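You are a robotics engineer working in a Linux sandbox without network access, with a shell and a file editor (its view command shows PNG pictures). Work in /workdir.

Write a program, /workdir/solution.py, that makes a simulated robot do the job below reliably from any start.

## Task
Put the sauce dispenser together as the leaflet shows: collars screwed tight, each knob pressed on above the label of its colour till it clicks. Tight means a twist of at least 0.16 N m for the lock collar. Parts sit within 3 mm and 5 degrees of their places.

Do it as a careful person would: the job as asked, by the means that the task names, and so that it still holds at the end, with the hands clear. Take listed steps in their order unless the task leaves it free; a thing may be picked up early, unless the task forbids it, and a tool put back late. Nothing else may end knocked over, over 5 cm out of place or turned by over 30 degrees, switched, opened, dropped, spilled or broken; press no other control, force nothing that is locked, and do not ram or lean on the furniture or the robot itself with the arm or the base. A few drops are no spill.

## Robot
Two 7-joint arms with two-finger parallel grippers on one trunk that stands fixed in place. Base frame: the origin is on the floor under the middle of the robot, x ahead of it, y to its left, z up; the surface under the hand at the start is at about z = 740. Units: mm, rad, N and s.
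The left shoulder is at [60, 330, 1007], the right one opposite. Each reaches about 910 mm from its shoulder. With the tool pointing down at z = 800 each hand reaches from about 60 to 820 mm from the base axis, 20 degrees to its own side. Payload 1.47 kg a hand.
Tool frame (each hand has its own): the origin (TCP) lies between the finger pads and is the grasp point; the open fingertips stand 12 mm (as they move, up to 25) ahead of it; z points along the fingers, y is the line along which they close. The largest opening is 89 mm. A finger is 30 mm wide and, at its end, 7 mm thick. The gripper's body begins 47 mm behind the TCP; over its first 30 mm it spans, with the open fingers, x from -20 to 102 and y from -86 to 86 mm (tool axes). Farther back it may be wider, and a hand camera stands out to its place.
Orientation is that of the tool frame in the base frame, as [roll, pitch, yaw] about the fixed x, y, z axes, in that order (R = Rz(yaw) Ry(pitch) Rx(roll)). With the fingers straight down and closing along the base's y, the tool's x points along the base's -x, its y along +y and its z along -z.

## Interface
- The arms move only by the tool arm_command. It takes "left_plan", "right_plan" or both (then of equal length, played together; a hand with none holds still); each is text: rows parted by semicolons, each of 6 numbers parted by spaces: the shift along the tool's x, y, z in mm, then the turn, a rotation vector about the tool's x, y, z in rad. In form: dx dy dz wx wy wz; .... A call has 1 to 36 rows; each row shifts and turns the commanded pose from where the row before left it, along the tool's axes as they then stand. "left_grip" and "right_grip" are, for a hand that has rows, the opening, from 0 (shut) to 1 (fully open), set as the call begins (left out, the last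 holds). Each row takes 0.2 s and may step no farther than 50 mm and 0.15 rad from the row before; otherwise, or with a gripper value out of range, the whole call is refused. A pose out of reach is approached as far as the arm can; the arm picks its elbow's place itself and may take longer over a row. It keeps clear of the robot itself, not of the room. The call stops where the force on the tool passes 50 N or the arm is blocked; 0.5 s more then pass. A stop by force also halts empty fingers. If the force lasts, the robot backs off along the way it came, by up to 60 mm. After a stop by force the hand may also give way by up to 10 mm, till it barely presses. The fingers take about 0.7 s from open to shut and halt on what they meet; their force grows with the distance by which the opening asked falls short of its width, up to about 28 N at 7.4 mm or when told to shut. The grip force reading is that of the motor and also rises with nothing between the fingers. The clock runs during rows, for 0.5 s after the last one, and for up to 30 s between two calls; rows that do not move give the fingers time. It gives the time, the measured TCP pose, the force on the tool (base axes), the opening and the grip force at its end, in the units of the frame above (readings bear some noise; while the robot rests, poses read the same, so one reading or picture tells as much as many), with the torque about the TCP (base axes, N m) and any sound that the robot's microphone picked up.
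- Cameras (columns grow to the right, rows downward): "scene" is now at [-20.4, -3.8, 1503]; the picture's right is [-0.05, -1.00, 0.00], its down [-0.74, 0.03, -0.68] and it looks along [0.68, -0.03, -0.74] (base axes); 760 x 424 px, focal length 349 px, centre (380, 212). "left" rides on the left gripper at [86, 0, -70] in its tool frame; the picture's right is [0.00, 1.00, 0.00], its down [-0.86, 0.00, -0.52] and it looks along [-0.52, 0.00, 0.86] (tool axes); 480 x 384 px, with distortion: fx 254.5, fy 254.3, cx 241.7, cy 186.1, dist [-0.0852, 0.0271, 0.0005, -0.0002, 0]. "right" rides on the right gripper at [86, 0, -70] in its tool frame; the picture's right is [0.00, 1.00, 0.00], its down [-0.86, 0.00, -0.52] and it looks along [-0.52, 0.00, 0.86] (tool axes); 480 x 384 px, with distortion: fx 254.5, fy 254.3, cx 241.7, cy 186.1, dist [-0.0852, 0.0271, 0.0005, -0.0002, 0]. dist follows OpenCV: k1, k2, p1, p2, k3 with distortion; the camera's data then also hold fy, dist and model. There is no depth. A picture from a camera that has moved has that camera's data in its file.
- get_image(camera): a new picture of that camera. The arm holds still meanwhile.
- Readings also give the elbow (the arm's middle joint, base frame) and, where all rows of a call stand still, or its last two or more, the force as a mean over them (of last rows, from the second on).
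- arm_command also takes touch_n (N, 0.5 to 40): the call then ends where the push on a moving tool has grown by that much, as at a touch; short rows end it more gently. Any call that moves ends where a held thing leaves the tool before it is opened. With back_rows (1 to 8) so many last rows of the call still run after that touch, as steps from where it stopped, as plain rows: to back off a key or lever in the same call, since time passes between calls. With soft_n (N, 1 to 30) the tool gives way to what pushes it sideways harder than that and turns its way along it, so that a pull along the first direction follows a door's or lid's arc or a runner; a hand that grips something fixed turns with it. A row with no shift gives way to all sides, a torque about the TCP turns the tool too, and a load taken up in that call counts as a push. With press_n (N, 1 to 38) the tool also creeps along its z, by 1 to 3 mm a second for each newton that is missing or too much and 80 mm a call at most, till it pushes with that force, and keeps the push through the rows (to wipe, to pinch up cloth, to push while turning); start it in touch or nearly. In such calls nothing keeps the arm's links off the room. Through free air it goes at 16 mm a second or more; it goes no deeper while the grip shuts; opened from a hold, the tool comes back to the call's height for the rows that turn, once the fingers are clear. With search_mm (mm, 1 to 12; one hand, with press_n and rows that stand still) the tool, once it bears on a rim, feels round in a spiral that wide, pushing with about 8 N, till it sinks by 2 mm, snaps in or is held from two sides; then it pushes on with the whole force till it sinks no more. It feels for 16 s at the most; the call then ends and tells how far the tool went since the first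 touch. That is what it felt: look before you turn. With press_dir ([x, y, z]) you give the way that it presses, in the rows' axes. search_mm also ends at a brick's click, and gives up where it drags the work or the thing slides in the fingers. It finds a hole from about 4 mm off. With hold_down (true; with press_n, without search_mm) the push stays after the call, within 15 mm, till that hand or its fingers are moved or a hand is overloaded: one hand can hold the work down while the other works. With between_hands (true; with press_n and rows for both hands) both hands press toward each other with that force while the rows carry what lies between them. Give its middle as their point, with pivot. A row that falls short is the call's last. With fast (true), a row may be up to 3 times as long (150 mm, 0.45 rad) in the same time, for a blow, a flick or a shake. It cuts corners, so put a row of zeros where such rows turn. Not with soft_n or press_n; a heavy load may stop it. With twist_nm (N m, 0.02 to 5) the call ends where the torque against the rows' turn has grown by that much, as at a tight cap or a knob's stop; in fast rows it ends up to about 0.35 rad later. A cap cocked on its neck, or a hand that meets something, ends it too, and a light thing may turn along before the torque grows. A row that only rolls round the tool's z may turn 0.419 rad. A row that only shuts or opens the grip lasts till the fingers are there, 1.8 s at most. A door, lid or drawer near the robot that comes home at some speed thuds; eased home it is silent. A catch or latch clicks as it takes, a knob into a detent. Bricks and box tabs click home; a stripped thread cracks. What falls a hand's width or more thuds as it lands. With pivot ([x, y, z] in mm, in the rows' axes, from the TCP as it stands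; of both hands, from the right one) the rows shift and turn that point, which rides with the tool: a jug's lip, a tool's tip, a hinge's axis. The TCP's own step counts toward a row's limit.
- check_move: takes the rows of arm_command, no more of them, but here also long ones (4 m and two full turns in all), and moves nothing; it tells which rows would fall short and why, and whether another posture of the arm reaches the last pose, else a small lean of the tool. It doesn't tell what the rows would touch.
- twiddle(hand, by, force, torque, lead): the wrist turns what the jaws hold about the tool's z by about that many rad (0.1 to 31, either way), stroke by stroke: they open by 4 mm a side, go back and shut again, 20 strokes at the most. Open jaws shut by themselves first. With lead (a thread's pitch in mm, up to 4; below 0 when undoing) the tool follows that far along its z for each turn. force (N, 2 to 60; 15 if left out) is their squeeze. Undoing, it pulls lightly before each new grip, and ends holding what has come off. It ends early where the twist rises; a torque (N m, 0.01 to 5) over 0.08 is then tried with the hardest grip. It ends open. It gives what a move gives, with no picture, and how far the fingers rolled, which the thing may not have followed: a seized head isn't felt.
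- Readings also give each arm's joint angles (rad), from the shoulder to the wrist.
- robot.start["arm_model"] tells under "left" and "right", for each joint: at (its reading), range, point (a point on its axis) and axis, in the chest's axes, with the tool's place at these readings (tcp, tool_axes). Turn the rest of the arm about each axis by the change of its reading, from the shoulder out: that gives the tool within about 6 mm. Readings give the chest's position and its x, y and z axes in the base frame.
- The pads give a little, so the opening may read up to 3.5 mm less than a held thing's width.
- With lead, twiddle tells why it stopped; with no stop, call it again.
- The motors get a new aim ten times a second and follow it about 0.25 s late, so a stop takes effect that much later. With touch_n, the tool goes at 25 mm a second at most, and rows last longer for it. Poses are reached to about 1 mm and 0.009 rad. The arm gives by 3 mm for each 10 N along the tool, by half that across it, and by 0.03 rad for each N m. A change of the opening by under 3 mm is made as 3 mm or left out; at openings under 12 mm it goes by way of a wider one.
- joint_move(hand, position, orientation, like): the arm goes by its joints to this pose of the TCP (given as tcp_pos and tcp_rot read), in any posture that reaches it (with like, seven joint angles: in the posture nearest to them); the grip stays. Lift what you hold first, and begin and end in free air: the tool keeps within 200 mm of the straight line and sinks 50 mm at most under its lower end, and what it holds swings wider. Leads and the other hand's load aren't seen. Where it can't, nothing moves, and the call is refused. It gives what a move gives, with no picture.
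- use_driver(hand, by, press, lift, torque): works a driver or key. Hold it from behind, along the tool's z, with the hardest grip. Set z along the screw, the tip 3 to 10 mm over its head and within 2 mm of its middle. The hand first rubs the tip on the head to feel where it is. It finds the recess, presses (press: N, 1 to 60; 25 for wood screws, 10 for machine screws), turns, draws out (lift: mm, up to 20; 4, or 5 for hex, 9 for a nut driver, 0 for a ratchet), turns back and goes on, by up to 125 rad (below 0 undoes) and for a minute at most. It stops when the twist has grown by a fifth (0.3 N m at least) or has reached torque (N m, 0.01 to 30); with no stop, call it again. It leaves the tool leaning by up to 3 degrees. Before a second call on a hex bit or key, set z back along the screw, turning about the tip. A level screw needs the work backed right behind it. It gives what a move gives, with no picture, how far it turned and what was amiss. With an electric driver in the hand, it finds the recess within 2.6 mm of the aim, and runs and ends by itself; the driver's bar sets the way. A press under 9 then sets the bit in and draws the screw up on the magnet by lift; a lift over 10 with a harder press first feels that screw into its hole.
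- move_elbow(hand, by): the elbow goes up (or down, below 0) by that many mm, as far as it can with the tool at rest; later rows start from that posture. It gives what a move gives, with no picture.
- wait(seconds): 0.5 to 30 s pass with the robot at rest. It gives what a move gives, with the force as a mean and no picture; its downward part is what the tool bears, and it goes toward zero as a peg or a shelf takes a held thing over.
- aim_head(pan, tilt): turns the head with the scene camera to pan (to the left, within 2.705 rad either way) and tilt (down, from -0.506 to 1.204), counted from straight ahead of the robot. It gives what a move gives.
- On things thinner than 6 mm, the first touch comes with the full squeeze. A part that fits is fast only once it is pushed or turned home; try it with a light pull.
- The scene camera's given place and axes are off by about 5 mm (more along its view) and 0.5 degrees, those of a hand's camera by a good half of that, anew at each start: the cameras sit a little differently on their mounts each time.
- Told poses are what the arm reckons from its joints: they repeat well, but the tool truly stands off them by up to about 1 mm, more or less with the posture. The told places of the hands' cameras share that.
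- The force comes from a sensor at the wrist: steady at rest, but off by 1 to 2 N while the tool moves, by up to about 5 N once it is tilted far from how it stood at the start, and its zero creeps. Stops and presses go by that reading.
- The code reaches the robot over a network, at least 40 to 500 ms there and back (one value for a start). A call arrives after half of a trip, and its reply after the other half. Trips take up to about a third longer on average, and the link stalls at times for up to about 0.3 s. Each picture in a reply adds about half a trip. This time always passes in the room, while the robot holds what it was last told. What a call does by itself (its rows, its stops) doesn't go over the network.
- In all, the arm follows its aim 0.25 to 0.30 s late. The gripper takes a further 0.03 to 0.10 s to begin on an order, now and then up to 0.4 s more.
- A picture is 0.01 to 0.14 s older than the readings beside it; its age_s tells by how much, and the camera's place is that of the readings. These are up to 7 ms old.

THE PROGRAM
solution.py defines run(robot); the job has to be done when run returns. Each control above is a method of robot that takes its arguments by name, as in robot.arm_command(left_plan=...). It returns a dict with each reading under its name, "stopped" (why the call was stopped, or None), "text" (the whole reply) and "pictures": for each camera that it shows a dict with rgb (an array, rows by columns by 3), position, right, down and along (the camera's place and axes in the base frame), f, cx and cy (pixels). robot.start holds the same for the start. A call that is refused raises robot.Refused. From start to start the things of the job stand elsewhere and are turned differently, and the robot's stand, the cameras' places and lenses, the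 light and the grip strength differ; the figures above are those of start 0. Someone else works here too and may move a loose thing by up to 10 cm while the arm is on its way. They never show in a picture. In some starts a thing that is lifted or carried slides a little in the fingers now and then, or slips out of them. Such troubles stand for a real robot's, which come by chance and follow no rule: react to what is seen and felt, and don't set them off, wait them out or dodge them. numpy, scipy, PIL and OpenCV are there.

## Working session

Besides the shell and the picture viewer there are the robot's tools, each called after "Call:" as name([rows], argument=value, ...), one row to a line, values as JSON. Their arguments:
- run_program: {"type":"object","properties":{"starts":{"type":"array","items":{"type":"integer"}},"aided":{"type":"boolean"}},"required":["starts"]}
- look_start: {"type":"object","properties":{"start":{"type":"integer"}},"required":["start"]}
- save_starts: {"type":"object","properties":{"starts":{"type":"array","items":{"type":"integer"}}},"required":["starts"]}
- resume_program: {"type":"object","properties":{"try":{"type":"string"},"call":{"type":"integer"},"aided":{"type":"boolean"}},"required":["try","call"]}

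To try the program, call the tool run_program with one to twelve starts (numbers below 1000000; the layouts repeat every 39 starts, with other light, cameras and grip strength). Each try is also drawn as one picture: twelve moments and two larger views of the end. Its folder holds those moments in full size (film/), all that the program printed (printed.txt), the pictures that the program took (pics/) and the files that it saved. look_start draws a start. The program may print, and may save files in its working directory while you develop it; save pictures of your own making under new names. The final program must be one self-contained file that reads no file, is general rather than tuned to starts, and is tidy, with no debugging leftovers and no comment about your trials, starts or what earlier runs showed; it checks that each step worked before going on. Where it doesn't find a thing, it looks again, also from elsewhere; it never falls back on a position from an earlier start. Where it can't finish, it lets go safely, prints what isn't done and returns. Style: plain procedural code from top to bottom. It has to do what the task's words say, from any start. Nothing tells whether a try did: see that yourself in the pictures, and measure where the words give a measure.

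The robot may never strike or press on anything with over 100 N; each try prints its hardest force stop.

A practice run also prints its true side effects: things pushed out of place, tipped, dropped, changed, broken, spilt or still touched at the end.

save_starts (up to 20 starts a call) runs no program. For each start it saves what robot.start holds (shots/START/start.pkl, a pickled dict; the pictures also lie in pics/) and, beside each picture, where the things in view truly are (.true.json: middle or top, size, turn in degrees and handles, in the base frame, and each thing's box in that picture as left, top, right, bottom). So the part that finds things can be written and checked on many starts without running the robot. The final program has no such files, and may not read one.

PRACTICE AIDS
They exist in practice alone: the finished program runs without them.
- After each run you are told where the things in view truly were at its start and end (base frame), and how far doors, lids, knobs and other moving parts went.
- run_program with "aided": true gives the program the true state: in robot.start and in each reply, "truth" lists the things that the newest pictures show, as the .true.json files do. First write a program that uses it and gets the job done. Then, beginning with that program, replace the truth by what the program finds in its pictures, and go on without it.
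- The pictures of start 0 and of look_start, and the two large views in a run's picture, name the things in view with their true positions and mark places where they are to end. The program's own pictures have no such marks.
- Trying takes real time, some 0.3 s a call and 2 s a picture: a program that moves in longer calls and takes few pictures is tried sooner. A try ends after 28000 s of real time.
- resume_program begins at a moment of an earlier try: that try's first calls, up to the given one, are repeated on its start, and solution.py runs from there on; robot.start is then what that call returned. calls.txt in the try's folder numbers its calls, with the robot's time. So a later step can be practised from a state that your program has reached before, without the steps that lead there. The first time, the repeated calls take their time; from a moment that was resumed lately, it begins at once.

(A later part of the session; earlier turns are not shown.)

Call:
run_program(starts=[224,225,226,227,228,229,230,231,232,233,234,235])

```text
start 224: the program ran to its end; ended at 635 s after 434 calls; force stops 0; side effects: none; picture: runs/037_start224/film.png
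truly, at the start (base frame, mm): sauce dispenser middle [597.0, -134.0, 784.0], turned -16.0 degrees; spout lid middle [711.0, 168.0, 777.0], turned -90.0 degrees; pump barrel middle [760.0, 55.0, 799.0], turned -90.0 degrees; valve ball middle [495.0, 106.0, 748.0], turned -161.0 degrees; pump spring middle [653.0, 30.0, 764.0], turned -31.0 degrees; pump plunger middle [550.0, 47.0, 791.0], turned 167.0 degrees; spout lid middle [713.0, -414.0, 777.0], turned -91.0 degrees; pump barrel middle [764.0, -301.0, 799.0], turned -91.0 degrees; valve ball middle [588.0, -397.0, 752.0], turned 156.0 degrees; pump spring middle [717.0, -277.0, 764.0], turned 88.0 degrees; pump plunger middle [576.0, -299.0, 791.0], turned 118.0 degrees; lock collar middle [475.0, 230.0, 748.0], turned -141.0 degrees; red pump knob middle [554.0, 139.0, 755.0], turned 25.0 degrees; lock collar middle [584.0, -451.0, 752.0], turned 64.0 degrees; yellow pump knob middle [489.0, -397.0, 751.0], turned -120.0 degrees
truly, at the end (base frame, mm): sauce dispenser middle [597.0, -134.0, 784.0], turned -16.0 degrees; spout lid middle [535.0, -131.0, 854.0], turned -18.0 degrees; pump barrel middle [539.0, -118.0, 812.0], turned 163.0 degrees; pump plunger middle [540.0, -118.0, 874.0], turned 149.0 degrees; spout lid middle [651.0, -164.0, 854.0], turned -18.0 degrees; pump barrel middle [655.0, -151.0, 812.0], turned -18.0 degrees; pump plunger middle [655.0, -151.0, 874.0], turned 130.0 degrees; lock collar middle [539.0, -118.0, 864.0], turned 91.0 degrees; red pump knob middle [540.0, -118.0, 924.0], turned -22.0 degrees; lock collar middle [655.0, -151.0, 864.0], turned 53.0 degrees; yellow pump knob middle [655.0, -151.0, 924.0], turned -92.0 degrees; teal t-shirt middle [758.0, 359.0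, 788.0], its own corners (two of the hem, then the upper outer ends) [[766.0, 265.0, 748.0], [739.0, 369.0, 746.0], [887.0, 278.0, 756.0], [698.0, 290.0, 745.0]], the middle of its top edge [790.0, 469.0, 749.0], 12% lying open; red napkin middle [623.0, -645.0, 765.0], its own corners [[570.0, -553.0, 746.0], [570.0, -698.0, 747.0], [649.0, -737.0, 789.0], [684.0, -557.0, 746.0]], 35% lying open; cane basket middle [595.0, -628.0, 760.0], turned -90.0 degrees; second pump tray middle [673.0, -370.0, 753.0], turned -91.0 degrees; laundry basket middle [780.0, 367.0, 782.0], turned -90.0 degrees
The dispenser is assembled.

start 225: the program ran to its end; ended at 761 s after 507 calls; force stops 0; side effects: none; picture: runs/037_start225/film.png
truly, at the start (base frame, mm): sauce dispenser middle [683.0, -44.0, 784.0], turned -178.0 degrees; spout lid middle [711.0, 260.0, 777.0], turned -89.0 degrees; pump barrel middle [762.0, 148.0, 799.0], turned -89.0 degrees; valve ball middle [456.0, 224.0, 748.0], turned -59.0 degrees; pump spring middle [646.0, 158.0, 764.0], turned -25.0 degrees; pump plunger middle [566.0, 136.0, 791.0], turned -139.0 degrees; spout lid middle [711.0, -328.0, 777.0], turned -90.0 degrees; pump barrel middle [760.0, -215.0, 799.0], turned -90.0 degrees; valve ball middle [605.0, -360.0, 752.0], turned -169.0 degrees; pump spring middle [623.0, -199.0, 764.0], turned 83.0 degrees; pump plunger middle [685.0, -215.0, 791.0], turned -90.0 degrees; lock collar middle [578.0, 295.0, 752.0], turned -8.0 degrees; red pump knob middle [482.0, 376.0, 751.0], turned -115.0 degrees; lock collar middle [568.0, -311.0, 752.0], turned 3.0 degrees; yellow pump knob middle [488.0, -259.0, 751.0], turned -91.0 degrees; first pump tray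 middle [671.0, 216.0, 753.0], turned -89.0 degrees
truly, at the end (base frame, mm): sauce dispenser middle [575.0, 8.0, 784.0], turned -179.0 degrees; spout lid middle [635.0, 24.0, 854.0], turned -180.0 degrees; pump barrel middle [636.0, 10.0, 812.0], turned -178.0 degrees; pump plunger middle [637.0, 10.0, 874.0], turned -170.0 degrees; spout lid middle [516.0, 21.0, 854.0], turned -179.0 degrees; pump barrel middle [516.0, 8.0, 812.0], turned -89.0 degrees; lock collar middle [636.0, 10.0, 864.0], turned -177.0 degrees; red pump knob middle [637.0, 10.0, 924.0], turned -141.0 degrees; lock collar middle [516.0, 8.0, 864.0], turned 117.0 degrees; yellow pump knob middle [517.0, 7.0, 924.0], turned -59.0 degrees; red napkin middle [623.0, -545.0, 765.0], its own corners [[570.0, -453.0, 746.0], [570.0, -598.0, 747.0], [650.0, -637.0, 789.0], [684.0, -457.0, 746.0]], 35% lying open; cane basket middle [595.0, -528.0, 760.0], turned -90.0 degrees; teal t-shirt middle [758.0, 459.0, 788.0], its own corners (two of the hem, then the upper outer ends) [[766.0, 365.0, 748.0], [739.0, 469.0, 746.0], [887.0, 378.0, 756.0], [698.0, 390.0, 745.0]], the middle of its top edge [790.0, 569.0, 749.0], 12% lying open; laundry basket middle [780.0, 467.0, 782.0], turned -90.0 degrees; second pump tray middle [670.0, -285.0, 753.0], turned -90.0 degrees; first pump tray middle [671.0, 216.0, 753.0], turned -89.0 degrees
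yellow pump: the spring is not where it was
The dispenser is assembled.

start 226: the program ran to its end; ended at 800 s after 488 calls; force stops 0; side effects: none; picture: runs/037_start226/film.png
truly, at the start (base frame, mm): sauce dispenser middle [608.0, -37.0, 784.0], turned 169.0 degrees; spout lid middle [711.0, 268.0, 777.0], turned -90.0 degrees; pump barrel middle [790.0, 134.0, 799.0], turned 109.0 degrees; valve ball middle [454.0, 300.0, 748.0], turned -140.0 degrees; pump spring middle [615.0, 150.0, 764.0], turned -90.0 degrees; pump plunger middle [685.0, 155.0, 791.0], turned -90.0 degrees; spout lid middle [712.0, -328.0, 777.0], turned -93.0 degrees; pump barrel middle [767.0, -218.0, 799.0], turned -93.0 degrees; valve ball middle [491.0, -276.0, 748.0], turned -129.0 degrees; pump spring middle [653.0, -231.0, 764.0], turned 96.0 degrees; pump plunger middle [556.0, -224.0, 791.0], turned -44.0 degrees; lock collar middle [555.0, 242.0, 752.0], turned 17.0 degrees; red pump knob middle [546.0, 393.0, 751.0], turned 78.0 degrees; lock collar middle [573.0, -293.0, 752.0], turned -161.0 degrees; yellow pump knob middle [579.0, -352.0, 755.0], turned -93.0 degrees; second pump tray middle [674.0, -282.0, 753.0], turned -93.0 degrees
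truly, at the end (base frame, mm): sauce dispenser middle [561.0, -8.0, 784.0], turned 168.0 degrees; spout lid middle [623.0, -6.0, 854.0], turned 167.0 degrees; pump barrel middle [621.0, -20.0, 812.0], turned 78.0 degrees; pump plunger middle [621.0, -20.0, 874.0], turned -105.0 degrees; spout lid middle [506.0, 18.0, 854.0], turned 167.0 degrees; pump barrel middle [503.0, 4.0, 812.0], turned -102.0 degrees; pump plunger middle [503.0, 4.0, 874.0], turned -25.0 degrees; lock collar middle [621.0, -20.0, 864.0], turned 45.0 degrees; red pump knob middle [621.0, -20.0, 924.0], turned 84.0 degrees; lock collar middle [503.0, 4.0, 864.0], turned -13.0 degrees; yellow pump knob middle [503.0, 4.0, 924.0], turned -149.0 degrees; red napkin middle [623.0, -545.0, 765.0], its own corners [[570.0, -453.0, 746.0], [570.0, -598.0, 747.0], [650.0, -637.0, 789.0], [684.0, -457.0, 746.0]], 35% lying open; cane basket middle [595.0, -528.0, 760.0], turned -90.0 degrees; teal t-shirt middle [758.0, 459.0, 788.0], its own corners (two of the hem, then the upper outer ends) [[766.0, 365.0, 748.0], [739.0, 469.0, 746.0], [887.0, 378.0, 756.0], [698.0, 390.0, 745.0]], the middle of its top edge [790.0, 569.0, 749.0], 12% lying open; laundry basket middle [780.0, 467.0, 782.0], turned -90.0 degrees; second pump tray middle [674.0, -282.0, 753.0], turned -93.0 degrees
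red pump: the plunger slipped out of the fingers
The dispenser is assembled.

start 227: the program ran to its end; ended at 779 s after 445 calls; force stops 0; side effects: none; picture: runs/037_start227/film.png
truly, at the start (base frame, mm): sauce dispenser middle [682.0, -128.0, 784.0], turned -18.0 degrees; spout lid middle [717.0, 158.0, 777.0], turned -91.0 degrees; pump barrel middle [764.0, 44.0, 799.0], turned -91.0 degrees; valve ball middle [495.0, 195.0, 748.0], turned 35.0 degrees; pump spring middle [638.0, 64.0, 764.0], turned -3.0 degrees; pump plunger middle [711.0, 72.0, 791.0], turned -81.0 degrees; spout lid middle [711.0, -428.0, 777.0], turned -90.0 degrees; pump barrel middle [760.0, -315.0, 799.0], turned -90.0 degrees; valve ball middle [563.0, -410.0, 752.0], turned 115.0 degrees; pump spring middle [557.0, -329.0, 764.0], turned -30.0 degrees; pump plunger middle [685.0, -315.0, 791.0], turned -90.0 degrees; lock collar middle [555.0, 304.0, 748.0], turned -2.0 degrees; red pump knob middle [560.0, 184.0, 755.0], turned -11.0 degrees; lock collar middle [610.0, -400.0, 752.0], turned -90.0 degrees; yellow pump knob middle [486.0, -409.0, 751.0], turned 101.0 degrees
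truly, at the end (base frame, mm): sauce dispenser middle [629.0, -107.0, 784.0], turned -19.0 degrees; spout lid middle [568.0, -101.0, 854.0], turned -20.0 degrees; pump barrel middle [572.0, -88.0, 812.0], turned -111.0 degrees; pump plunger middle [573.0, -89.0, 874.0], turned -102.0 degrees; spout lid middle [681.0, -140.0, 854.0], turned -20.0 degrees; pump barrel middle [686.0, -127.0, 812.0], turned -111.0 degrees; pump plunger middle [686.0, -127.0, 874.0], turned -81.0 degrees; lock collar middle [572.0, -88.0, 864.0], turned 67.0 degrees; red pump knob middle [573.0, -89.0, 924.0], turned 45.0 degrees; lock collar middle [686.0, -127.0, 864.0], turned -84.0 degrees; yellow pump knob middle [686.0, -127.0, 924.0], turned 124.0 degrees; second pump tray middle [670.0, -385.0, 753.0], turned -90.0 degrees; teal t-shirt middle [758.0, 359.0, 788.0], its own corners (two of the hem, then the upper outer ends) [[766.0, 265.0, 748.0], [739.0, 369.0, 746.0], [887.0, 278.0, 756.0], [698.0, 290.0, 745.0]], the middle of its top edge [790.0, 469.0, 749.0], 12% lying open; red napkin middle [623.0, -645.0, 765.0], its own corners [[570.0, -553.0, 746.0], [570.0, -698.0, 747.0], [649.0, -737.0, 789.0], [684.0, -557.0, 746.0]], 35% lying open; cane basket middle [595.0, -628.0, 760.0], turned -90.0 degrees; laundry basket middle [780.0, 367.0, 782.0], turned -90.0 degrees
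The dispenser is assembled.

start 228: the program ran to its end; ended at 812 s after 491 calls; force stops 0; side effects: none; picture: runs/037_start228/film.png
truly, at the start (base frame, mm): sauce dispenser middle [690.0, 18.0, 784.0], turned -172.0 degrees; spout lid middle [711.0, 318.0, 777.0], turned -90.0 degrees; pump barrel middle [760.0, 205.0, 799.0], turned -90.0 degrees; valve ball middle [595.0, 425.0, 748.0], turned 119.0 degrees; pump spring middle [824.0, 257.0, 760.0], turned 97.0 degrees; pump plunger middle [547.0, 190.0, 791.0], turned 65.0 degrees; spout lid middle [718.0, -269.0, 777.0], turned -85.0 degrees; pump barrel middle [757.0, -152.0, 799.0], turned -85.0 degrees; valve ball middle [594.0, -224.0, 752.0], turned -22.0 degrees; pump spring middle [633.0, -149.0, 764.0], turned 113.0 degrees; pump plunger middle [682.0, -159.0, 791.0], turned -85.0 degrees; lock collar middle [610.0, 290.0, 752.0], turned -90.0 degrees; red pump knob middle [510.0, 321.0, 751.0], turned 0.0 degrees; lock collar middle [615.0, -250.0, 752.0], turned -85.0 degrees; yellow pump knob middle [559.0, -278.0, 755.0], turned -1.0 degrees; red napkin middle [623.0, -495.0, 765.0], its own corners [[570.0, -403.0, 746.0], [570.0, -548.0, 747.0], [650.0, -587.0, 789.0], [684.0, -407.0, 746.0]], 35% lying open
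truly, at the end (base frame, mm): sauce dispenser middle [602.0, 49.0, 784.0], turned -170.0 degrees; spout lid middle [659.0, 74.0, 854.0], turned -172.0 degrees; pump barrel middle [661.0, 60.0, 812.0], turned -172.0 degrees; pump plunger middle [662.0, 60.0, 874.0], turned 13.0 degrees; spout lid middle [541.0, 54.0, 854.0], turned -172.0 degrees; pump barrel middle [543.0, 39.0, 812.0], turned -82.0 degrees; lock collar middle [661.0, 60.0, 864.0], turned -133.0 degrees; red pump knob middle [662.0, 60.0, 924.0], turned -21.0 degrees; lock collar middle [543.0, 39.0, 864.0], turned -36.0 degrees; yellow pump knob middle [543.0, 40.0, 924.0], turned 37.0 degrees; red napkin middle [623.0, -495.0, 765.0], its own corners [[570.0, -403.0, 746.0], [570.0, -548.0, 747.0], [650.0, -587.0, 789.0], [684.0, -407.0, 746.0]], 35% lying open; cane basket middle [595.0, -478.0, 760.0], turned -90.0 degrees; teal t-shirt middle [758.0, 509.0, 788.0], its own corners (two of the hem, then the upper outer ends) [[766.0, 415.0, 748.0], [739.0, 519.0, 746.0], [887.0, 428.0, 756.0], [698.0, 440.0, 745.0]], the middle of its top edge [790.0, 619.0, 749.0], 12% lying open; laundry basket middle [780.0, 517.0, 782.0], turned -90.0 degrees; first pump tray middle [670.0, 275.0, 753.0], turned -90.0 degrees; second pump tray middle [673.0, -230.0, 753.0], turned -85.0 degrees
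yellow pump: the spring is not where it was
The dispenser is assembled.

start 229: the program ran to its end; ended at 977 s after 505 calls; force stops 0; side effects: none; picture: runs/037_start229/film.png
truly, at the start (base frame, mm): sauce dispenser middle [580.0, -112.0, 784.0], turned 10.0 degrees; spout lid middle [661.0, 218.0, 777.0], turned -90.0 degrees; pump barrel middle [710.0, 105.0, 799.0], turned -90.0 degrees; valve ball middle [472.0, 240.0, 748.0], turned -77.0 degrees; pump spring middle [548.0, 130.0, 764.0], turned 123.0 degrees; pump plunger middle [607.0, 129.0, 791.0], turned 118.0 degrees; spout lid middle [661.0, -378.0, 777.0], turned -90.0 degrees; pump barrel middle [710.0, -265.0, 799.0], turned -90.0 degrees; valve ball middle [493.0, -314.0, 752.0], turned 86.0 degrees; pump spring middle [515.0, -245.0, 764.0], turned -81.0 degrees; pump plunger middle [581.0, -276.0, 791.0], turned -71.0 degrees; lock collar middle [536.0, 196.0, 752.0], turned 175.0 degrees; red pump knob middle [407.0, 194.0, 751.0], turned -66.0 degrees; lock collar middle [560.0, -350.0, 752.0], turned -90.0 degrees; yellow pump knob middle [539.0, -418.0, 755.0], turned -7.0 degrees; first pump tray middle [620.0, 175.0, 753.0], turned -90.0 degrees
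truly, at the end (base frame, mm): sauce dispenser middle [580.0, -112.0, 784.0], turned 10.0 degrees; spout lid middle [523.0, -136.0, 854.0], turned 8.0 degrees; pump barrel middle [521.0, -122.0, 812.0], turned -172.0 degrees; pump plunger middle [522.0, -122.0, 874.0], turned 95.0 degrees; spout lid middle [642.0, -116.0, 854.0], turned 8.0 degrees; pump barrel middle [640.0, -101.0, 812.0], turned 8.0 degrees; pump plunger middle [640.0, -101.0, 874.0], turned -56.0 degrees; lock collar middle [521.0, -122.0, 864.0], turned 87.0 degrees; red pump knob middle [522.0, -122.0, 924.0], turned -83.0 degrees; lock collar middle [640.0, -101.0, 864.0], turned -150.0 degrees; yellow pump knob middle [640.0, -101.0, 924.0], turned -26.0 degrees; teal t-shirt middle [707.0, 409.0, 788.0], its own corners (two of the hem, then the upper outer ends) [[716.0, 315.0, 748.0], [689.0, 419.0, 746.0], [836.0, 328.0, 756.0], [648.0, 340.0, 745.0]], the middle of its top edge [740.0, 519.0, 749.0], 12% lying open; red napkin middle [573.0, -595.0, 765.0], its own corners [[520.0, -503.0, 746.0], [520.0, -648.0, 747.0], [600.0, -687.0, 789.0], [634.0, -507.0, 746.0]], 35% lying open; cane basket middle [545.0, -578.0, 760.0], turned -90.0 degrees; laundry basket middle [730.0, 417.0, 782.0], turned -90.0 degrees; second pump tray middle [620.0, -335.0, 753.0], turned -90.0 degrees
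yellow pump: the plunger slipped out of the fingers
red pump: the knob slipped out of the fingers
The dispenser is assembled.

start 230: the program ran to its end; ended at 1147 s after 678 calls; force stops 0; side effects: none; picture: runs/037_start230/film.png
truly, at the start (base frame, mm): sauce dispenser middle [673.0, 98.0, 784.0], turned 180.0 degrees; spout lid middle [761.0, 368.0, 777.0], turned -90.0 degrees; pump barrel middle [810.0, 255.0, 799.0], turned -90.0 degrees; valve ball middle [576.0, 444.0, 748.0], turned -132.0 degrees; pump spring middle [665.0, 250.0, 764.0], turned -90.0 degrees; pump plunger middle [749.0, 281.0, 791.0], turned -100.0 degrees; spout lid middle [761.0, -228.0, 777.0], turned -90.0 degrees; pump barrel middle [810.0, -115.0, 799.0], turned -90.0 degrees; valve ball middle [615.0, -264.0, 752.0], turned 147.0 degrees; pump spring middle [640.0, -134.0, 764.0], turned 148.0 degrees; pump plunger middle [686.0, -132.0, 791.0], turned -96.0 degrees; lock collar middle [625.0, 369.0, 752.0], turned -126.0 degrees; red pump knob middle [505.0, 329.0, 751.0], turned 39.0 degrees; lock collar middle [660.0, -200.0, 752.0], turned -90.0 degrees; yellow pump knob middle [560.0, -214.0, 751.0], turned -56.0 degrees; cane basket middle [645.0, -428.0, 760.0], turned -90.0 degrees
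truly, at the end (base frame, mm): sauce dispenser middle [608.0, 94.0, 784.0], turned -180.0 degrees; spout lid middle [668.0, 109.0, 854.0], turned 180.0 degrees; pump barrel middle [669.0, 96.0, 812.0], turned -88.0 degrees; pump plunger middle [669.0, 95.0, 874.0], turned -118.0 degrees; spout lid middle [548.0, 108.0, 854.0], turned 180.0 degrees; pump barrel middle [549.0, 95.0, 812.0], turned -90.0 degrees; pump plunger middle [549.0, 95.0, 874.0], turned -57.0 degrees; lock collar middle [669.0, 96.0, 864.0], turned -57.0 degrees; red pump knob middle [669.0, 95.0, 924.0], turned 23.0 degrees; lock collar middle [549.0, 95.0, 864.0], turned 97.0 degrees; yellow pump knob middle [549.0, 95.0, 924.0], turned 132.0 degrees; red napkin middle [673.0, -445.0, 765.0], its own corners [[620.0, -353.0, 746.0], [620.0, -498.0, 747.0], [700.0, -537.0, 789.0], [734.0, -357.0, 746.0]], 35% lying open; cane basket middle [645.0, -428.0, 760.0], turned -90.0 degrees; teal t-shirt middle [807.0, 559.0, 788.0], its own corners (two of the hem, then the upper outer ends) [[816.0, 465.0, 748.0], [789.0, 569.0, 746.0], [936.0, 478.0, 756.0], [748.0, 490.0, 745.0]], the middle of its top edge [840.0, 669.0, 749.0], 12% lying open; first pump tray middle [720.0, 325.0, 753.0], turned -90.0 degrees; laundry basket middle [830.0, 567.0, 782.0], turned -90.0 degrees
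yellow pump: the knob slipped out of the fingers
yellow pump: the knob is not where it was
yellow pump: the knob slipped out of the fingers
yellow pump: the knob slipped out of the fingers
The dispenser is assembled.

start 231: the program ran to its end; ended at 647 s after 442 calls; force stops 0; side effects: none; picture: runs/037_start231/film.png
truly, at the start (base frame, mm): sauce dispenser middle [580.0, 1.0, 784.0], turned -171.0 degrees; spout lid middle [711.0, 318.0, 777.0], turned -90.0 degrees; pump barrel middle [760.0, 205.0, 799.0], turned -90.0 degrees; valve ball middle [476.0, 324.0, 748.0], turned 80.0 degrees; pump spring middle [518.0, 161.0, 760.0], turned -53.0 degrees; pump plunger middle [685.0, 205.0, 791.0], turned -90.0 degrees; spout lid middle [711.0, -278.0, 777.0], turned -90.0 degrees; pump barrel middle [760.0, -165.0, 799.0], turned -90.0 degrees; valve ball middle [556.0, -277.0, 752.0], turned -111.0 degrees; pump spring middle [557.0, -149.0, 764.0], turned 0.0 degrees; pump plunger middle [685.0, -165.0, 791.0], turned -90.0 degrees; lock collar middle [563.0, 464.0, 748.0], turned 54.0 degrees; red pump knob middle [482.0, 274.0, 751.0], turned -91.0 degrees; lock collar middle [610.0, -250.0, 752.0], turned -90.0 degrees; yellow pump knob middle [488.0, -269.0, 751.0], turned -129.0 degrees; second pump tray middle [670.0, -235.0, 753.0], turned -90.0 degrees
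truly, at the end (base frame, mm): sauce dispenser middle [580.0, 1.0, 784.0], turned -171.0 degrees; spout lid middle [638.0, 25.0, 854.0], turned -171.0 degrees; pump barrel middle [641.0, 10.0, 812.0], turned -80.0 degrees; pump plunger middle [641.0, 10.0, 874.0], turned -112.0 degrees; spout lid middle [519.0, 7.0, 854.0], turned -172.0 degrees; pump barrel middle [521.0, -8.0, 812.0], turned -82.0 degrees; pump plunger middle [522.0, -8.0, 874.0], turned -69.0 degrees; lock collar middle [641.0, 10.0, 864.0], turned -125.0 degrees; red pump knob middle [641.0, 10.0, 924.0], turned -112.0 degrees; lock collar middle [521.0, -8.0, 864.0], turned 45.0 degrees; yellow pump knob middle [522.0, -8.0, 924.0], turned -105.0 degrees; red napkin middle [623.0, -495.0, 765.0], its own corners [[570.0, -403.0, 746.0], [570.0, -548.0, 747.0], [650.0, -587.0, 789.0], [684.0, -407.0, 746.0]], 35% lying open; cane basket middle [595.0, -478.0, 760.0], turned -90.0 degrees; teal t-shirt middle [758.0, 509.0, 788.0], its own corners (two of the hem, then the upper outer ends) [[766.0, 415.0, 748.0], [739.0, 519.0, 746.0], [887.0, 428.0, 756.0], [698.0, 440.0, 745.0]], the middle of its top edge [790.0, 619.0, 749.0], 12% lying open; laundry basket middle [780.0, 517.0, 782.0], turned -90.0 degrees; first pump tray middle [670.0, 275.0, 753.0], turned -90.0 degrees
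The dispenser is assembled.

start 232: the program ran to its end; ended at 681 s after 487 calls; force stops 0; side effects: none; picture: runs/037_start232/film.png
truly, at the start (base frame, mm): sauce dispenser middle [706.0, -57.0, 784.0], turned 12.0 degrees; spout lid middle [759.0, 212.0, 777.0], turned -91.0 degrees; pump barrel middle [807.0, 99.0, 799.0], turned -91.0 degrees; valve ball middle [649.0, 233.0, 752.0], turned 146.0 degrees; pump spring middle [619.0, 78.0, 764.0], turned 126.0 degrees; pump plunger middle [669.0, 118.0, 791.0], turned 7.0 degrees; spout lid middle [761.0, -378.0, 777.0], turned -90.0 degrees; pump barrel middle [810.0, -265.0, 799.0], turned -90.0 degrees; valve ball middle [615.0, -305.0, 754.0], turned -90.0 degrees; pump spring middle [721.0, -291.0, 764.0], turned 107.0 degrees; pump plunger middle [622.0, -242.0, 791.0], turned 23.0 degrees; lock collar middle [532.0, 241.0, 748.0], turned -92.0 degrees; red pump knob middle [567.0, 367.0, 751.0], turned -48.0 degrees; lock collar middle [609.0, -361.0, 752.0], turned 127.0 degrees; yellow pump knob middle [539.0, -330.0, 751.0], turned -118.0 degrees
truly, at the end (base frame, mm): sauce dispenser middle [600.0, -65.0, 784.0], turned 11.0 degrees; spout lid middle [543.0, -90.0, 854.0], turned 9.0 degrees; pump barrel middle [541.0, -76.0, 812.0], turned -81.0 degrees; pump plunger middle [541.0, -76.0, 874.0], turned -18.0 degrees; spout lid middle [661.0, -68.0, 854.0], turned 10.0 degrees; pump barrel middle [659.0, -55.0, 812.0], turned -80.0 degrees; pump plunger middle [659.0, -55.0, 874.0], turned 37.0 degrees; lock collar middle [541.0, -76.0, 864.0], turned -88.0 degrees; red pump knob middle [541.0, -76.0, 924.0], turned -128.0 degrees; lock collar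 middle [659.0, -55.0, 864.0], turned -149.0 degrees; yellow pump knob middle [659.0, -55.0, 924.0], turned -91.0 degrees; cane basket middle [645.0, -578.0, 760.0], turned -90.0 degrees; red napkin middle [673.0, -595.0, 765.0], its own corners [[620.0, -503.0, 746.0], [620.0, -648.0, 747.0], [700.0, -688.0, 789.0], [734.0, -507.0, 746.0]], 35% lying open; teal t-shirt middle [808.0, 409.0, 788.0], its own corners (two of the hem, then the upper outer ends) [[816.0, 315.0, 748.0], [789.0, 419.0, 746.0], [937.0, 328.0, 756.0], [748.0, 340.0, 745.0]], the middle of its top edge [840.0, 519.0, 749.0], 12% lying open; second pump tray middle [720.0, -335.0, 753.0], turned -90.0 degrees; laundry basket middle [830.0, 417.0, 782.0], turned -90.0 degrees
The dispenser is assembled.

start 233: the program ran to its end; ended at 654 s after 431 calls; force stops 0; side effects: none; picture: runs/037_start233/film.png
truly, at the start (base frame, mm): sauce dispenser middle [572.0, -48.0, 784.0], turned 1.0 degrees; spout lid middle [661.0, 268.0, 777.0], turned -90.0 degrees; pump barrel middle [710.0, 155.0, 799.0], turned -90.0 degrees; valve ball middle [538.0, 384.0, 748.0], turned 92.0 degrees; pump spring middle [565.0, 150.0, 764.0], turned -90.0 degrees; pump plunger middle [635.0, 155.0, 791.0], turned -90.0 degrees; spout lid middle [661.0, -328.0, 777.0], turned -90.0 degrees; pump barrel middle [710.0, -215.0, 799.0], turned -90.0 degrees; valve ball middle [507.0, -384.0, 752.0], turned -159.0 degrees; pump spring middle [588.0, -205.0, 764.0], turned 95.0 degrees; pump plunger middle [638.0, -159.0, 787.0], turned 110.0 degrees; lock collar middle [431.0, 309.0, 748.0], turned 74.0 degrees; red pump knob middle [436.0, 215.0, 751.0], turned -4.0 degrees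; lock collar middle [439.0, -318.0, 748.0], turned -94.0 degrees; yellow pump knob middle [446.0, -378.0, 751.0], turned -91.0 degrees; first pump tray middle [620.0, 225.0, 753.0], turned -90.0 degrees
truly, at the end (base frame, mm): sauce dispenser middle [572.0, -48.0, 784.0], turned 1.0 degrees; spout lid middle [512.0, -63.0, 854.0], turned 0.0 degrees; pump barrel middle [511.0, -48.0, 812.0], turned 180.0 degrees; pump plunger middle [512.0, -48.0, 874.0], turned -122.0 degrees; spout lid middle [632.0, -61.0, 854.0], turned 0.0 degrees; pump barrel middle [632.0, -46.0, 812.0], turned 0.0 degrees; pump plunger middle [633.0, -47.0, 874.0], turned 153.0 degrees; lock collar middle [511.0, -48.0, 864.0], turned 68.0 degrees; red pump knob middle [512.0, -48.0, 924.0], turned -34.0 degrees; lock collar middle [632.0, -46.0, 864.0], turned 136.0 degrees; yellow pump knob middle [633.0, -47.0, 924.0], turned -59.0 degrees; teal t-shirt middle [708.0, 459.0, 788.0], its own corners (two of the hem, then the upper outer ends) [[716.0, 365.0, 748.0], [689.0, 469.0, 746.0], [837.0, 378.0, 756.0], [648.0, 390.0, 745.0]], the middle of its top edge [740.0, 569.0, 749.0], 12% lying open; red napkin middle [573.0, -545.0, 765.0], its own corners [[520.0, -453.0, 746.0], [520.0, -598.0, 747.0], [600.0, -637.0, 789.0], [634.0, -457.0, 746.0]], 35% lying open; cane basket middle [545.0, -528.0, 760.0], turned -90.0 degrees; laundry basket middle [730.0, 467.0, 782.0], turned -90.0 degrees; second pump tray middle [620.0, -285.0, 753.0], turned -90.0 degrees
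The dispenser is assembled.

start 234: the program ran to its end; ended at 713 s after 457 calls; force stops 0; side effects: none; picture: runs/037_start234/film.png
truly, at the start (base frame, mm): sauce dispenser middle [669.0, -13.0, 784.0], turned 175.0 degrees; spout lid middle [761.0, 268.0, 777.0], turned -90.0 degrees; pump barrel middle [810.0, 155.0, 799.0], turned -90.0 degrees; valve ball middle [572.0, 223.0, 748.0], turned -10.0 degrees; pump spring middle [623.0, 100.0, 760.0], turned -37.0 degrees; pump plunger middle [575.0, 103.0, 787.0], turned 162.0 degrees; spout lid middle [761.0, -328.0, 777.0], turned -90.0 degrees; pump barrel middle [810.0, -215.0, 799.0], turned -90.0 degrees; valve ball middle [595.0, -274.0, 752.0], turned -73.0 degrees; pump spring middle [626.0, -201.0, 764.0], turned 153.0 degrees; pump plunger middle [735.0, -215.0, 791.0], turned -90.0 degrees; lock collar middle [660.0, 240.0, 752.0], turned -90.0 degrees; red pump knob middle [566.0, 379.0, 751.0], turned -132.0 degrees; lock collar middle [660.0, -300.0, 752.0], turned -90.0 degrees; yellow pump knob middle [601.0, -349.0, 755.0], turned 151.0 degrees; cane basket middle [645.0, -528.0, 760.0], turned -90.0 degrees
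truly, at the end (base frame, mm): sauce dispenser middle [556.0, -15.0, 784.0], turned 175.0 degrees; spout lid middle [618.0, -6.0, 854.0], turned 174.0 degrees; pump barrel middle [617.0, -20.0, 812.0], turned -97.0 degrees; pump plunger middle [617.0, -21.0, 874.0], turned 124.0 degrees; spout lid middle [498.0, 4.0, 854.0], turned 174.0 degrees; pump barrel middle [497.0, -9.0, 812.0], turned -95.0 degrees; lock collar middle [617.0, -20.0, 864.0], turned -88.0 degrees; red pump knob middle [617.0, -21.0, 924.0], turned 162.0 degrees; lock collar middle [497.0, -9.0, 864.0], turned 19.0 degrees; yellow pump knob middle [497.0, -9.0, 924.0], turned 116.0 degrees; red napkin middle [673.0, -545.0, 765.0], its own corners [[620.0, -453.0, 746.0], [620.0, -598.0, 747.0], [700.0, -638.0, 789.0], [734.0, -457.0, 746.0]], 35% lying open; cane basket middle [645.0, -528.0, 760.0], turned -90.0 degrees; teal t-shirt middle [808.0, 459.0, 788.0], its own corners (two of the hem, then the upper outer ends) [[816.0, 365.0, 748.0], [789.0, 469.0, 746.0], [937.0, 378.0, 756.0], [748.0, 390.0, 745.0]], the middle of its top edge [840.0, 569.0, 749.0], 12% lying open; laundry basket middle [830.0, 467.0, 782.0], turned -90.0 degrees; second pump tray middle [720.0, -285.0, 753.0], turned -90.0 degrees; first pump tray middle [720.0, 225.0, 753.0], turned -90.0 degrees
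The dispenser is assembled.

start 235: the program ran to its end; ended at 798 s after 507 calls; force stops 0; side effects: none; picture: runs/037_start235/film.png
truly, at the start (base frame, mm): sauce dispenser middle [532.0, -30.0, 784.0], turned -142.0 degrees; spout lid middle [667.0, 270.0, 777.0], turned -91.0 degrees; pump barrel middle [714.0, 156.0, 799.0], turned -91.0 degrees; valve ball middle [559.0, 282.0, 752.0], turned -112.0 degrees; pump spring middle [591.0, 153.0, 764.0], turned 138.0 degrees; pump plunger middle [639.0, 158.0, 791.0], turned -91.0 degrees; spout lid middle [661.0, -328.0, 777.0], turned -90.0 degrees; pump barrel middle [710.0, -215.0, 799.0], turned -90.0 degrees; valve ball middle [443.0, -264.0, 748.0], turned -43.0 degrees; pump spring middle [581.0, -194.0, 764.0], turned -68.0 degrees; pump plunger middle [635.0, -215.0, 791.0], turned -90.0 degrees; lock collar middle [452.0, 396.0, 748.0], turned -123.0 degrees; red pump knob middle [398.0, 266.0, 751.0], turned 177.0 degrees; lock collar middle [439.0, -370.0, 748.0], turned 92.0 degrees; yellow pump knob middle [541.0, -278.0, 755.0], turned 176.0 degrees; second pump tray middle [620.0, -285.0, 753.0], turned -90.0 degrees
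truly, at the end (base frame, mm): sauce dispenser middle [532.0, -30.0, 784.0], turned -142.0 degrees; spout lid middle [571.0, 18.0, 854.0], turned -144.0 degrees; pump barrel middle [579.0, 7.0, 812.0], turned -144.0 degrees; pump plunger middle [580.0, 7.0, 874.0], turned -117.0 degrees; spout lid middle [476.0, -55.0, 854.0], turned -144.0 degrees; pump barrel middle [485.0, -67.0, 812.0], turned -144.0 degrees; pump plunger middle [485.0, -66.0, 874.0], turned -72.0 degrees; lock collar middle [579.0, 7.0, 864.0], turned -95.0 degrees; red pump knob middle [580.0, 7.0, 924.0], turned 155.0 degrees; lock collar middle [485.0, -67.0, 864.0], turned 78.0 degrees; yellow pump knob middle [485.0, -66.0, 924.0], turned -132.0 degrees; teal t-shirt middle [708.0, 459.0, 788.0], its own corners (two of the hem, then the upper outer ends) [[716.0, 365.0, 748.0], [689.0, 469.0, 746.0], [837.0, 378.0, 756.0], [648.0, 390.0, 745.0]], the middle of its top edge [740.0, 569.0, 749.0], 12% lying open; red napkin middle [573.0, -545.0, 765.0], its own corners [[520.0, -453.0, 746.0], [520.0, -598.0, 747.0], [600.0, -637.0, 789.0], [634.0, -457.0, 746.0]], 35% lying open; cane basket middle [545.0, -528.0, 760.0], turned -90.0 degrees; laundry basket middle [730.0, 467.0, 782.0], turned -90.0 degrees; second pump tray middle [620.0, -285.0, 753.0], turned -90.0 degrees
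red pump: the spring slipped out of the fingers
The dispenser is assembled.
```

```bash
cd /workdir && ls runs | tail -15 && ls runs/037_start224 runs/037_start224/film && md5sum solution.py && wc -l solution.py
```

```text
036_start221
036_start222
036_start223
037_start224
037_start225
037_start226
037_start227
037_start228
037_start229
037_start230
037_start231
037_start232
037_start233
037_start234
037_start235
runs/037_start224:
calls.txt
film
film.png
pics
printed.txt
solution.py

runs/037_start224/film:
00_0s.png
01_27s.png
02_67s.png
03_93s.png
04_120s.png
05_149s.png
06_202s.png
07_251s.png
08_313s.png
09_392s.png
10_517s.png
11_635s.png
5dfdb8edd83a58f1e84528b343aace86  solution.py
2137 solution.py
```

```bash
cd /workdir && grep -n -i -E "trial|start [0-9]|run [0-9]|debug|truth|open\(|pickle|imwrite|np\.save" solution.py | head -30; grep -c "print(" solution.py; sed -n 1,60p solution.py
```

```text
734:def mouth_is_open(hand, views):
796:        least = 0.33 if kind == "spring" and not mouth_is_open(hand, best_views(views, mouths[0], 1)) else 0.45
1989:        return seat if mouth_is_open(hand, views) and gain > {"ball": 1.35, "spring": 1.1}[kind] else None
2090:    if hidden and mouth_is_open(hand, [look_into_well(hand, kind)]):
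5
"""Assemble the two-well sauce dispenser as its leaflet shows.

Each arm builds the pump whose knob lies on its side. Parts are found and measured by matching the outlines of
simple solid models to the hand cameras' pictures. Units are mm, rad and N; poses are 4 x 4 matrices.
"""
import cv2
import numpy as np
from scipy.spatial.transform import Rotation

SIDE = {"left": 1, "right": -1}
OTHER = {"left": "right", "right": "left"}
TABLE = 740.0
STEPS = ("lid", "barrel", "ball", "spring", "plunger", "collar", "knob")

# width: the opening that the jaws read on the part. tips: heights over its foot at which the fingertips may be.
# seat: the height of its foot over the table when it is in place. rest: that height when the hand lets go of it.
PARTS = {
    "lid": {"width": 11.9, "height": 65, "tips": (26,), "seat": 80, "rest": 80},
    "barrel": {"width": 32.8, "height": 110, "tips": (90, 93), "seat": 17, "rest": 17},
    "ball": {"width": 15.9, "height": 16, "tips": (2, 4, 5.5), "seat": 25, "rest": 129},
    "spring": {"width": 23.8, "height": 40, "tips": (22, 26), "seat": 47, "rest": 109},
    "plunger": {"width": 11.9, "height": 95, "tips": (62, 68), "seat": 87, "rest": 87},
    "collar": {"width": 43.5, "height": 17, "tips": (2, 5, 7.5), "seat": 115, "rest": 121},
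    "knob": {"width": 35.6, "height": 23, "tips": (3, 6, 8), "seat": 172, "rest": 174},
}

# The narrow places that each part passes on its way down: the thing that it meets there, how high the part's foot
# then is over that thing's foot, the play to each side, and the step by which a part that sticks there is turned.
GATES = {
    "lid": [("body", 88, 1.2, 0.006)],
    "barrel": [("lid", 12, 0.8, 0), ("lid", -51, 1.0, 0.035)],
    "ball": [("barrel", 110, 5, 0)],
    "spring": [("barrel", 110, 1.2, 0)],
    "plunger": [("barrel", 110, 0.8, 0)],
    "collar": [("plunger", 95, 1.2, 0), ("barrel", 110, 0.7, 0)],
    "knob": [("plunger", 95, 0.9, 0)],
}

# The collar's thread: how far it leads for each radian, and by how much it turns till it is tight.
THREAD_LEAD = 3.0 / (2 * np.pi)
THREAD_TURN = 4 * np.pi

# The ways in which a part may rest: how far it is tipped, and how high its foot then is over the floor.
UPRIGHT = (0.0, 0.0)
ON_SIDE = {"barrel": (1.524, 16.8), "spring": (np.pi / 2, 12), "plunger": (1.657, 13.8),
           "collar": (np.pi / 2, 22.1), "knob": (1.7, 17.7)}
UPSIDE_DOWN = {"collar": (np.pi, 17), "knob": (np.pi, 22)}
# How far a part that leans on something may be tipped, and how it is turned about its own axis.
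LEANS = {"lid": [(tilt, spin) for tilt in (0.35, 0.6, 0.85, 1.1) for spin in np.arange(4) * np.pi / 4],
         "barrel": [(tilt, 0) for tilt in (0.55, 0.8, 1.05, 1.3, 1.85, 2.1)],
         "plunger": [(tilt, 0) for tilt in (0.55, 0.8, 1.05, 1.3, 1.9, 2.15, 2.4)]}
# Where along its axis a fallen part may be gripped.
FALLEN_GRIPS = {"barrel": (55, 44, 98, 22), "spring": (22, 28), "plunger": (48, 62, 34, 78),
                "collar": (8.5,), "knob": (9.5,)}

# What is known at the moment. A thing's key is (hand, kind), with "" as the hand of the dispenser's body.
#   robot, reading, heard: the robot, its last reply and the sounds of the present step
#   mount, colour, well: for each hand, its camera's place, its pump's colour and its well's x on the body
#   things, held, clutter: the poses of what rests, of what each hand holds, and a map of what is not part of the job
#   done, turned, left_over_well: the finished steps, the collar's turn, and whether a part was let go over its well
```

```bash
cd /workdir && cmp solution.py runs/037_start224/solution.py && python3 - <<'E'
import glob,cv2,numpy as np
ims=[]
for s in range(224,236):
    f=sorted(glob.glob(f'runs/037_start{s}/film/*.png'))[-1]
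    im=cv2.imread(f); print(s,f,im.shape)
    im=cv2.resize(im,(480,int(480*im.shape[0]/im.shape[1])),interpolation=cv2.INTER_AREA)
    cv2.putText(im,str(s),(5,20),0,0.7,(0,0,255),2)
    ims.append(im)
m=np.vstack([np.hstack(ims[i:i+4]) for i in range(0,12,4)])
cv2.imwrite('/tmp/m037.png',m)
E
```

```text
224 runs/037_start224/film/11_635s.png (400, 640, 3)
225 runs/037_start225/film/11_761s.png (400, 640, 3)
226 runs/037_start226/film/11_800s.png (400, 640, 3)
227 runs/037_start227/film/11_779s.png (400, 640, 3)
228 runs/037_start228/film/11_812s.png (400, 640, 3)
229 runs/037_start229/film/11_977s.png (400, 640, 3)
230 runs/037_start230/film/11_1147s.png (400, 640, 3)
231 runs/037_start231/film/11_647s.png (400, 640, 3)
232 runs/037_start232/film/11_681s.png (400, 640, 3)
233 runs/037_start233/film/11_654s.png (400, 640, 3)
234 runs/037_start234/film/11_713s.png (400, 640, 3)
235 runs/037_start235/film/11_798s.png (400, 640, 3)
```

View /tmp/m037.png

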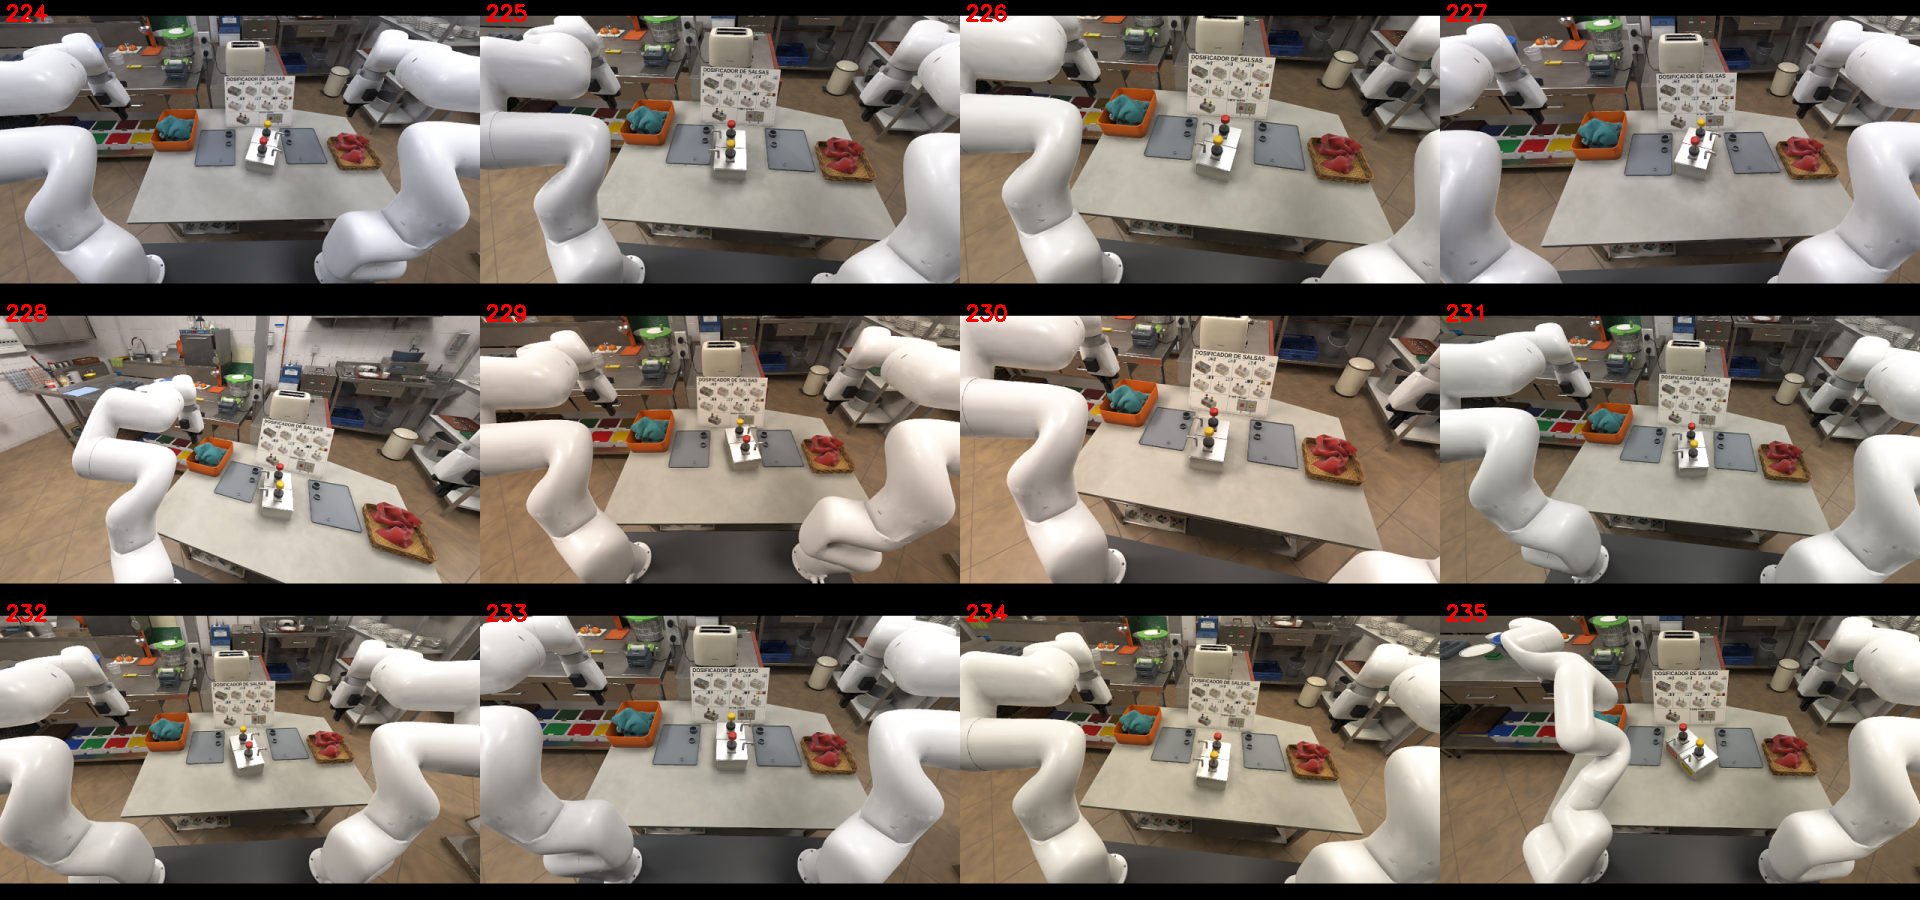

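```bash
cd /workdir && python3 - <<'E'
import cv2
im=cv2.imread('runs/037_start224/film.png'); print(im.shape)
E
tail -12 runs/037_start224/printed.txt; ls runs/037_start224/pics | tail -8; for s in $(seq 224 235); do echo "== $s"; cat runs/037_start$s/printed.txt | head -20; done
```

```text
(1000, 1280, 3)
The dispenser is assembled.
430_left.json
430_left.png
438_left.json
438_left.png
455_right.json
455_right.png
463_right.json
463_right.png
== 224
The dispenser is assembled.
== 225
yellow pump: the spring is not where it was
The dispenser is assembled.
== 226
red pump: the plunger slipped out of the fingers
The dispenser is assembled.
== 227
The dispenser is assembled.
== 228
yellow pump: the spring is not where it was
The dispenser is assembled.
== 229
yellow pump: the plunger slipped out of the fingers
red pump: the knob slipped out of the fingers
The dispenser is assembled.
== 230
yellow pump: the knob slipped out of the fingers
yellow pump: the knob is not where it was
yellow pump: the knob slipped out of the fingers
yellow pump: the knob slipped out of the fingers
The dispenser is assembled.
== 231
The dispenser is assembled.
== 232
The dispenser is assembled.
== 233
The dispenser is assembled.
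== 234
The dispenser is assembled.
== 235
red pump: the spring slipped out of the fingers
The dispenser is assembled.
```

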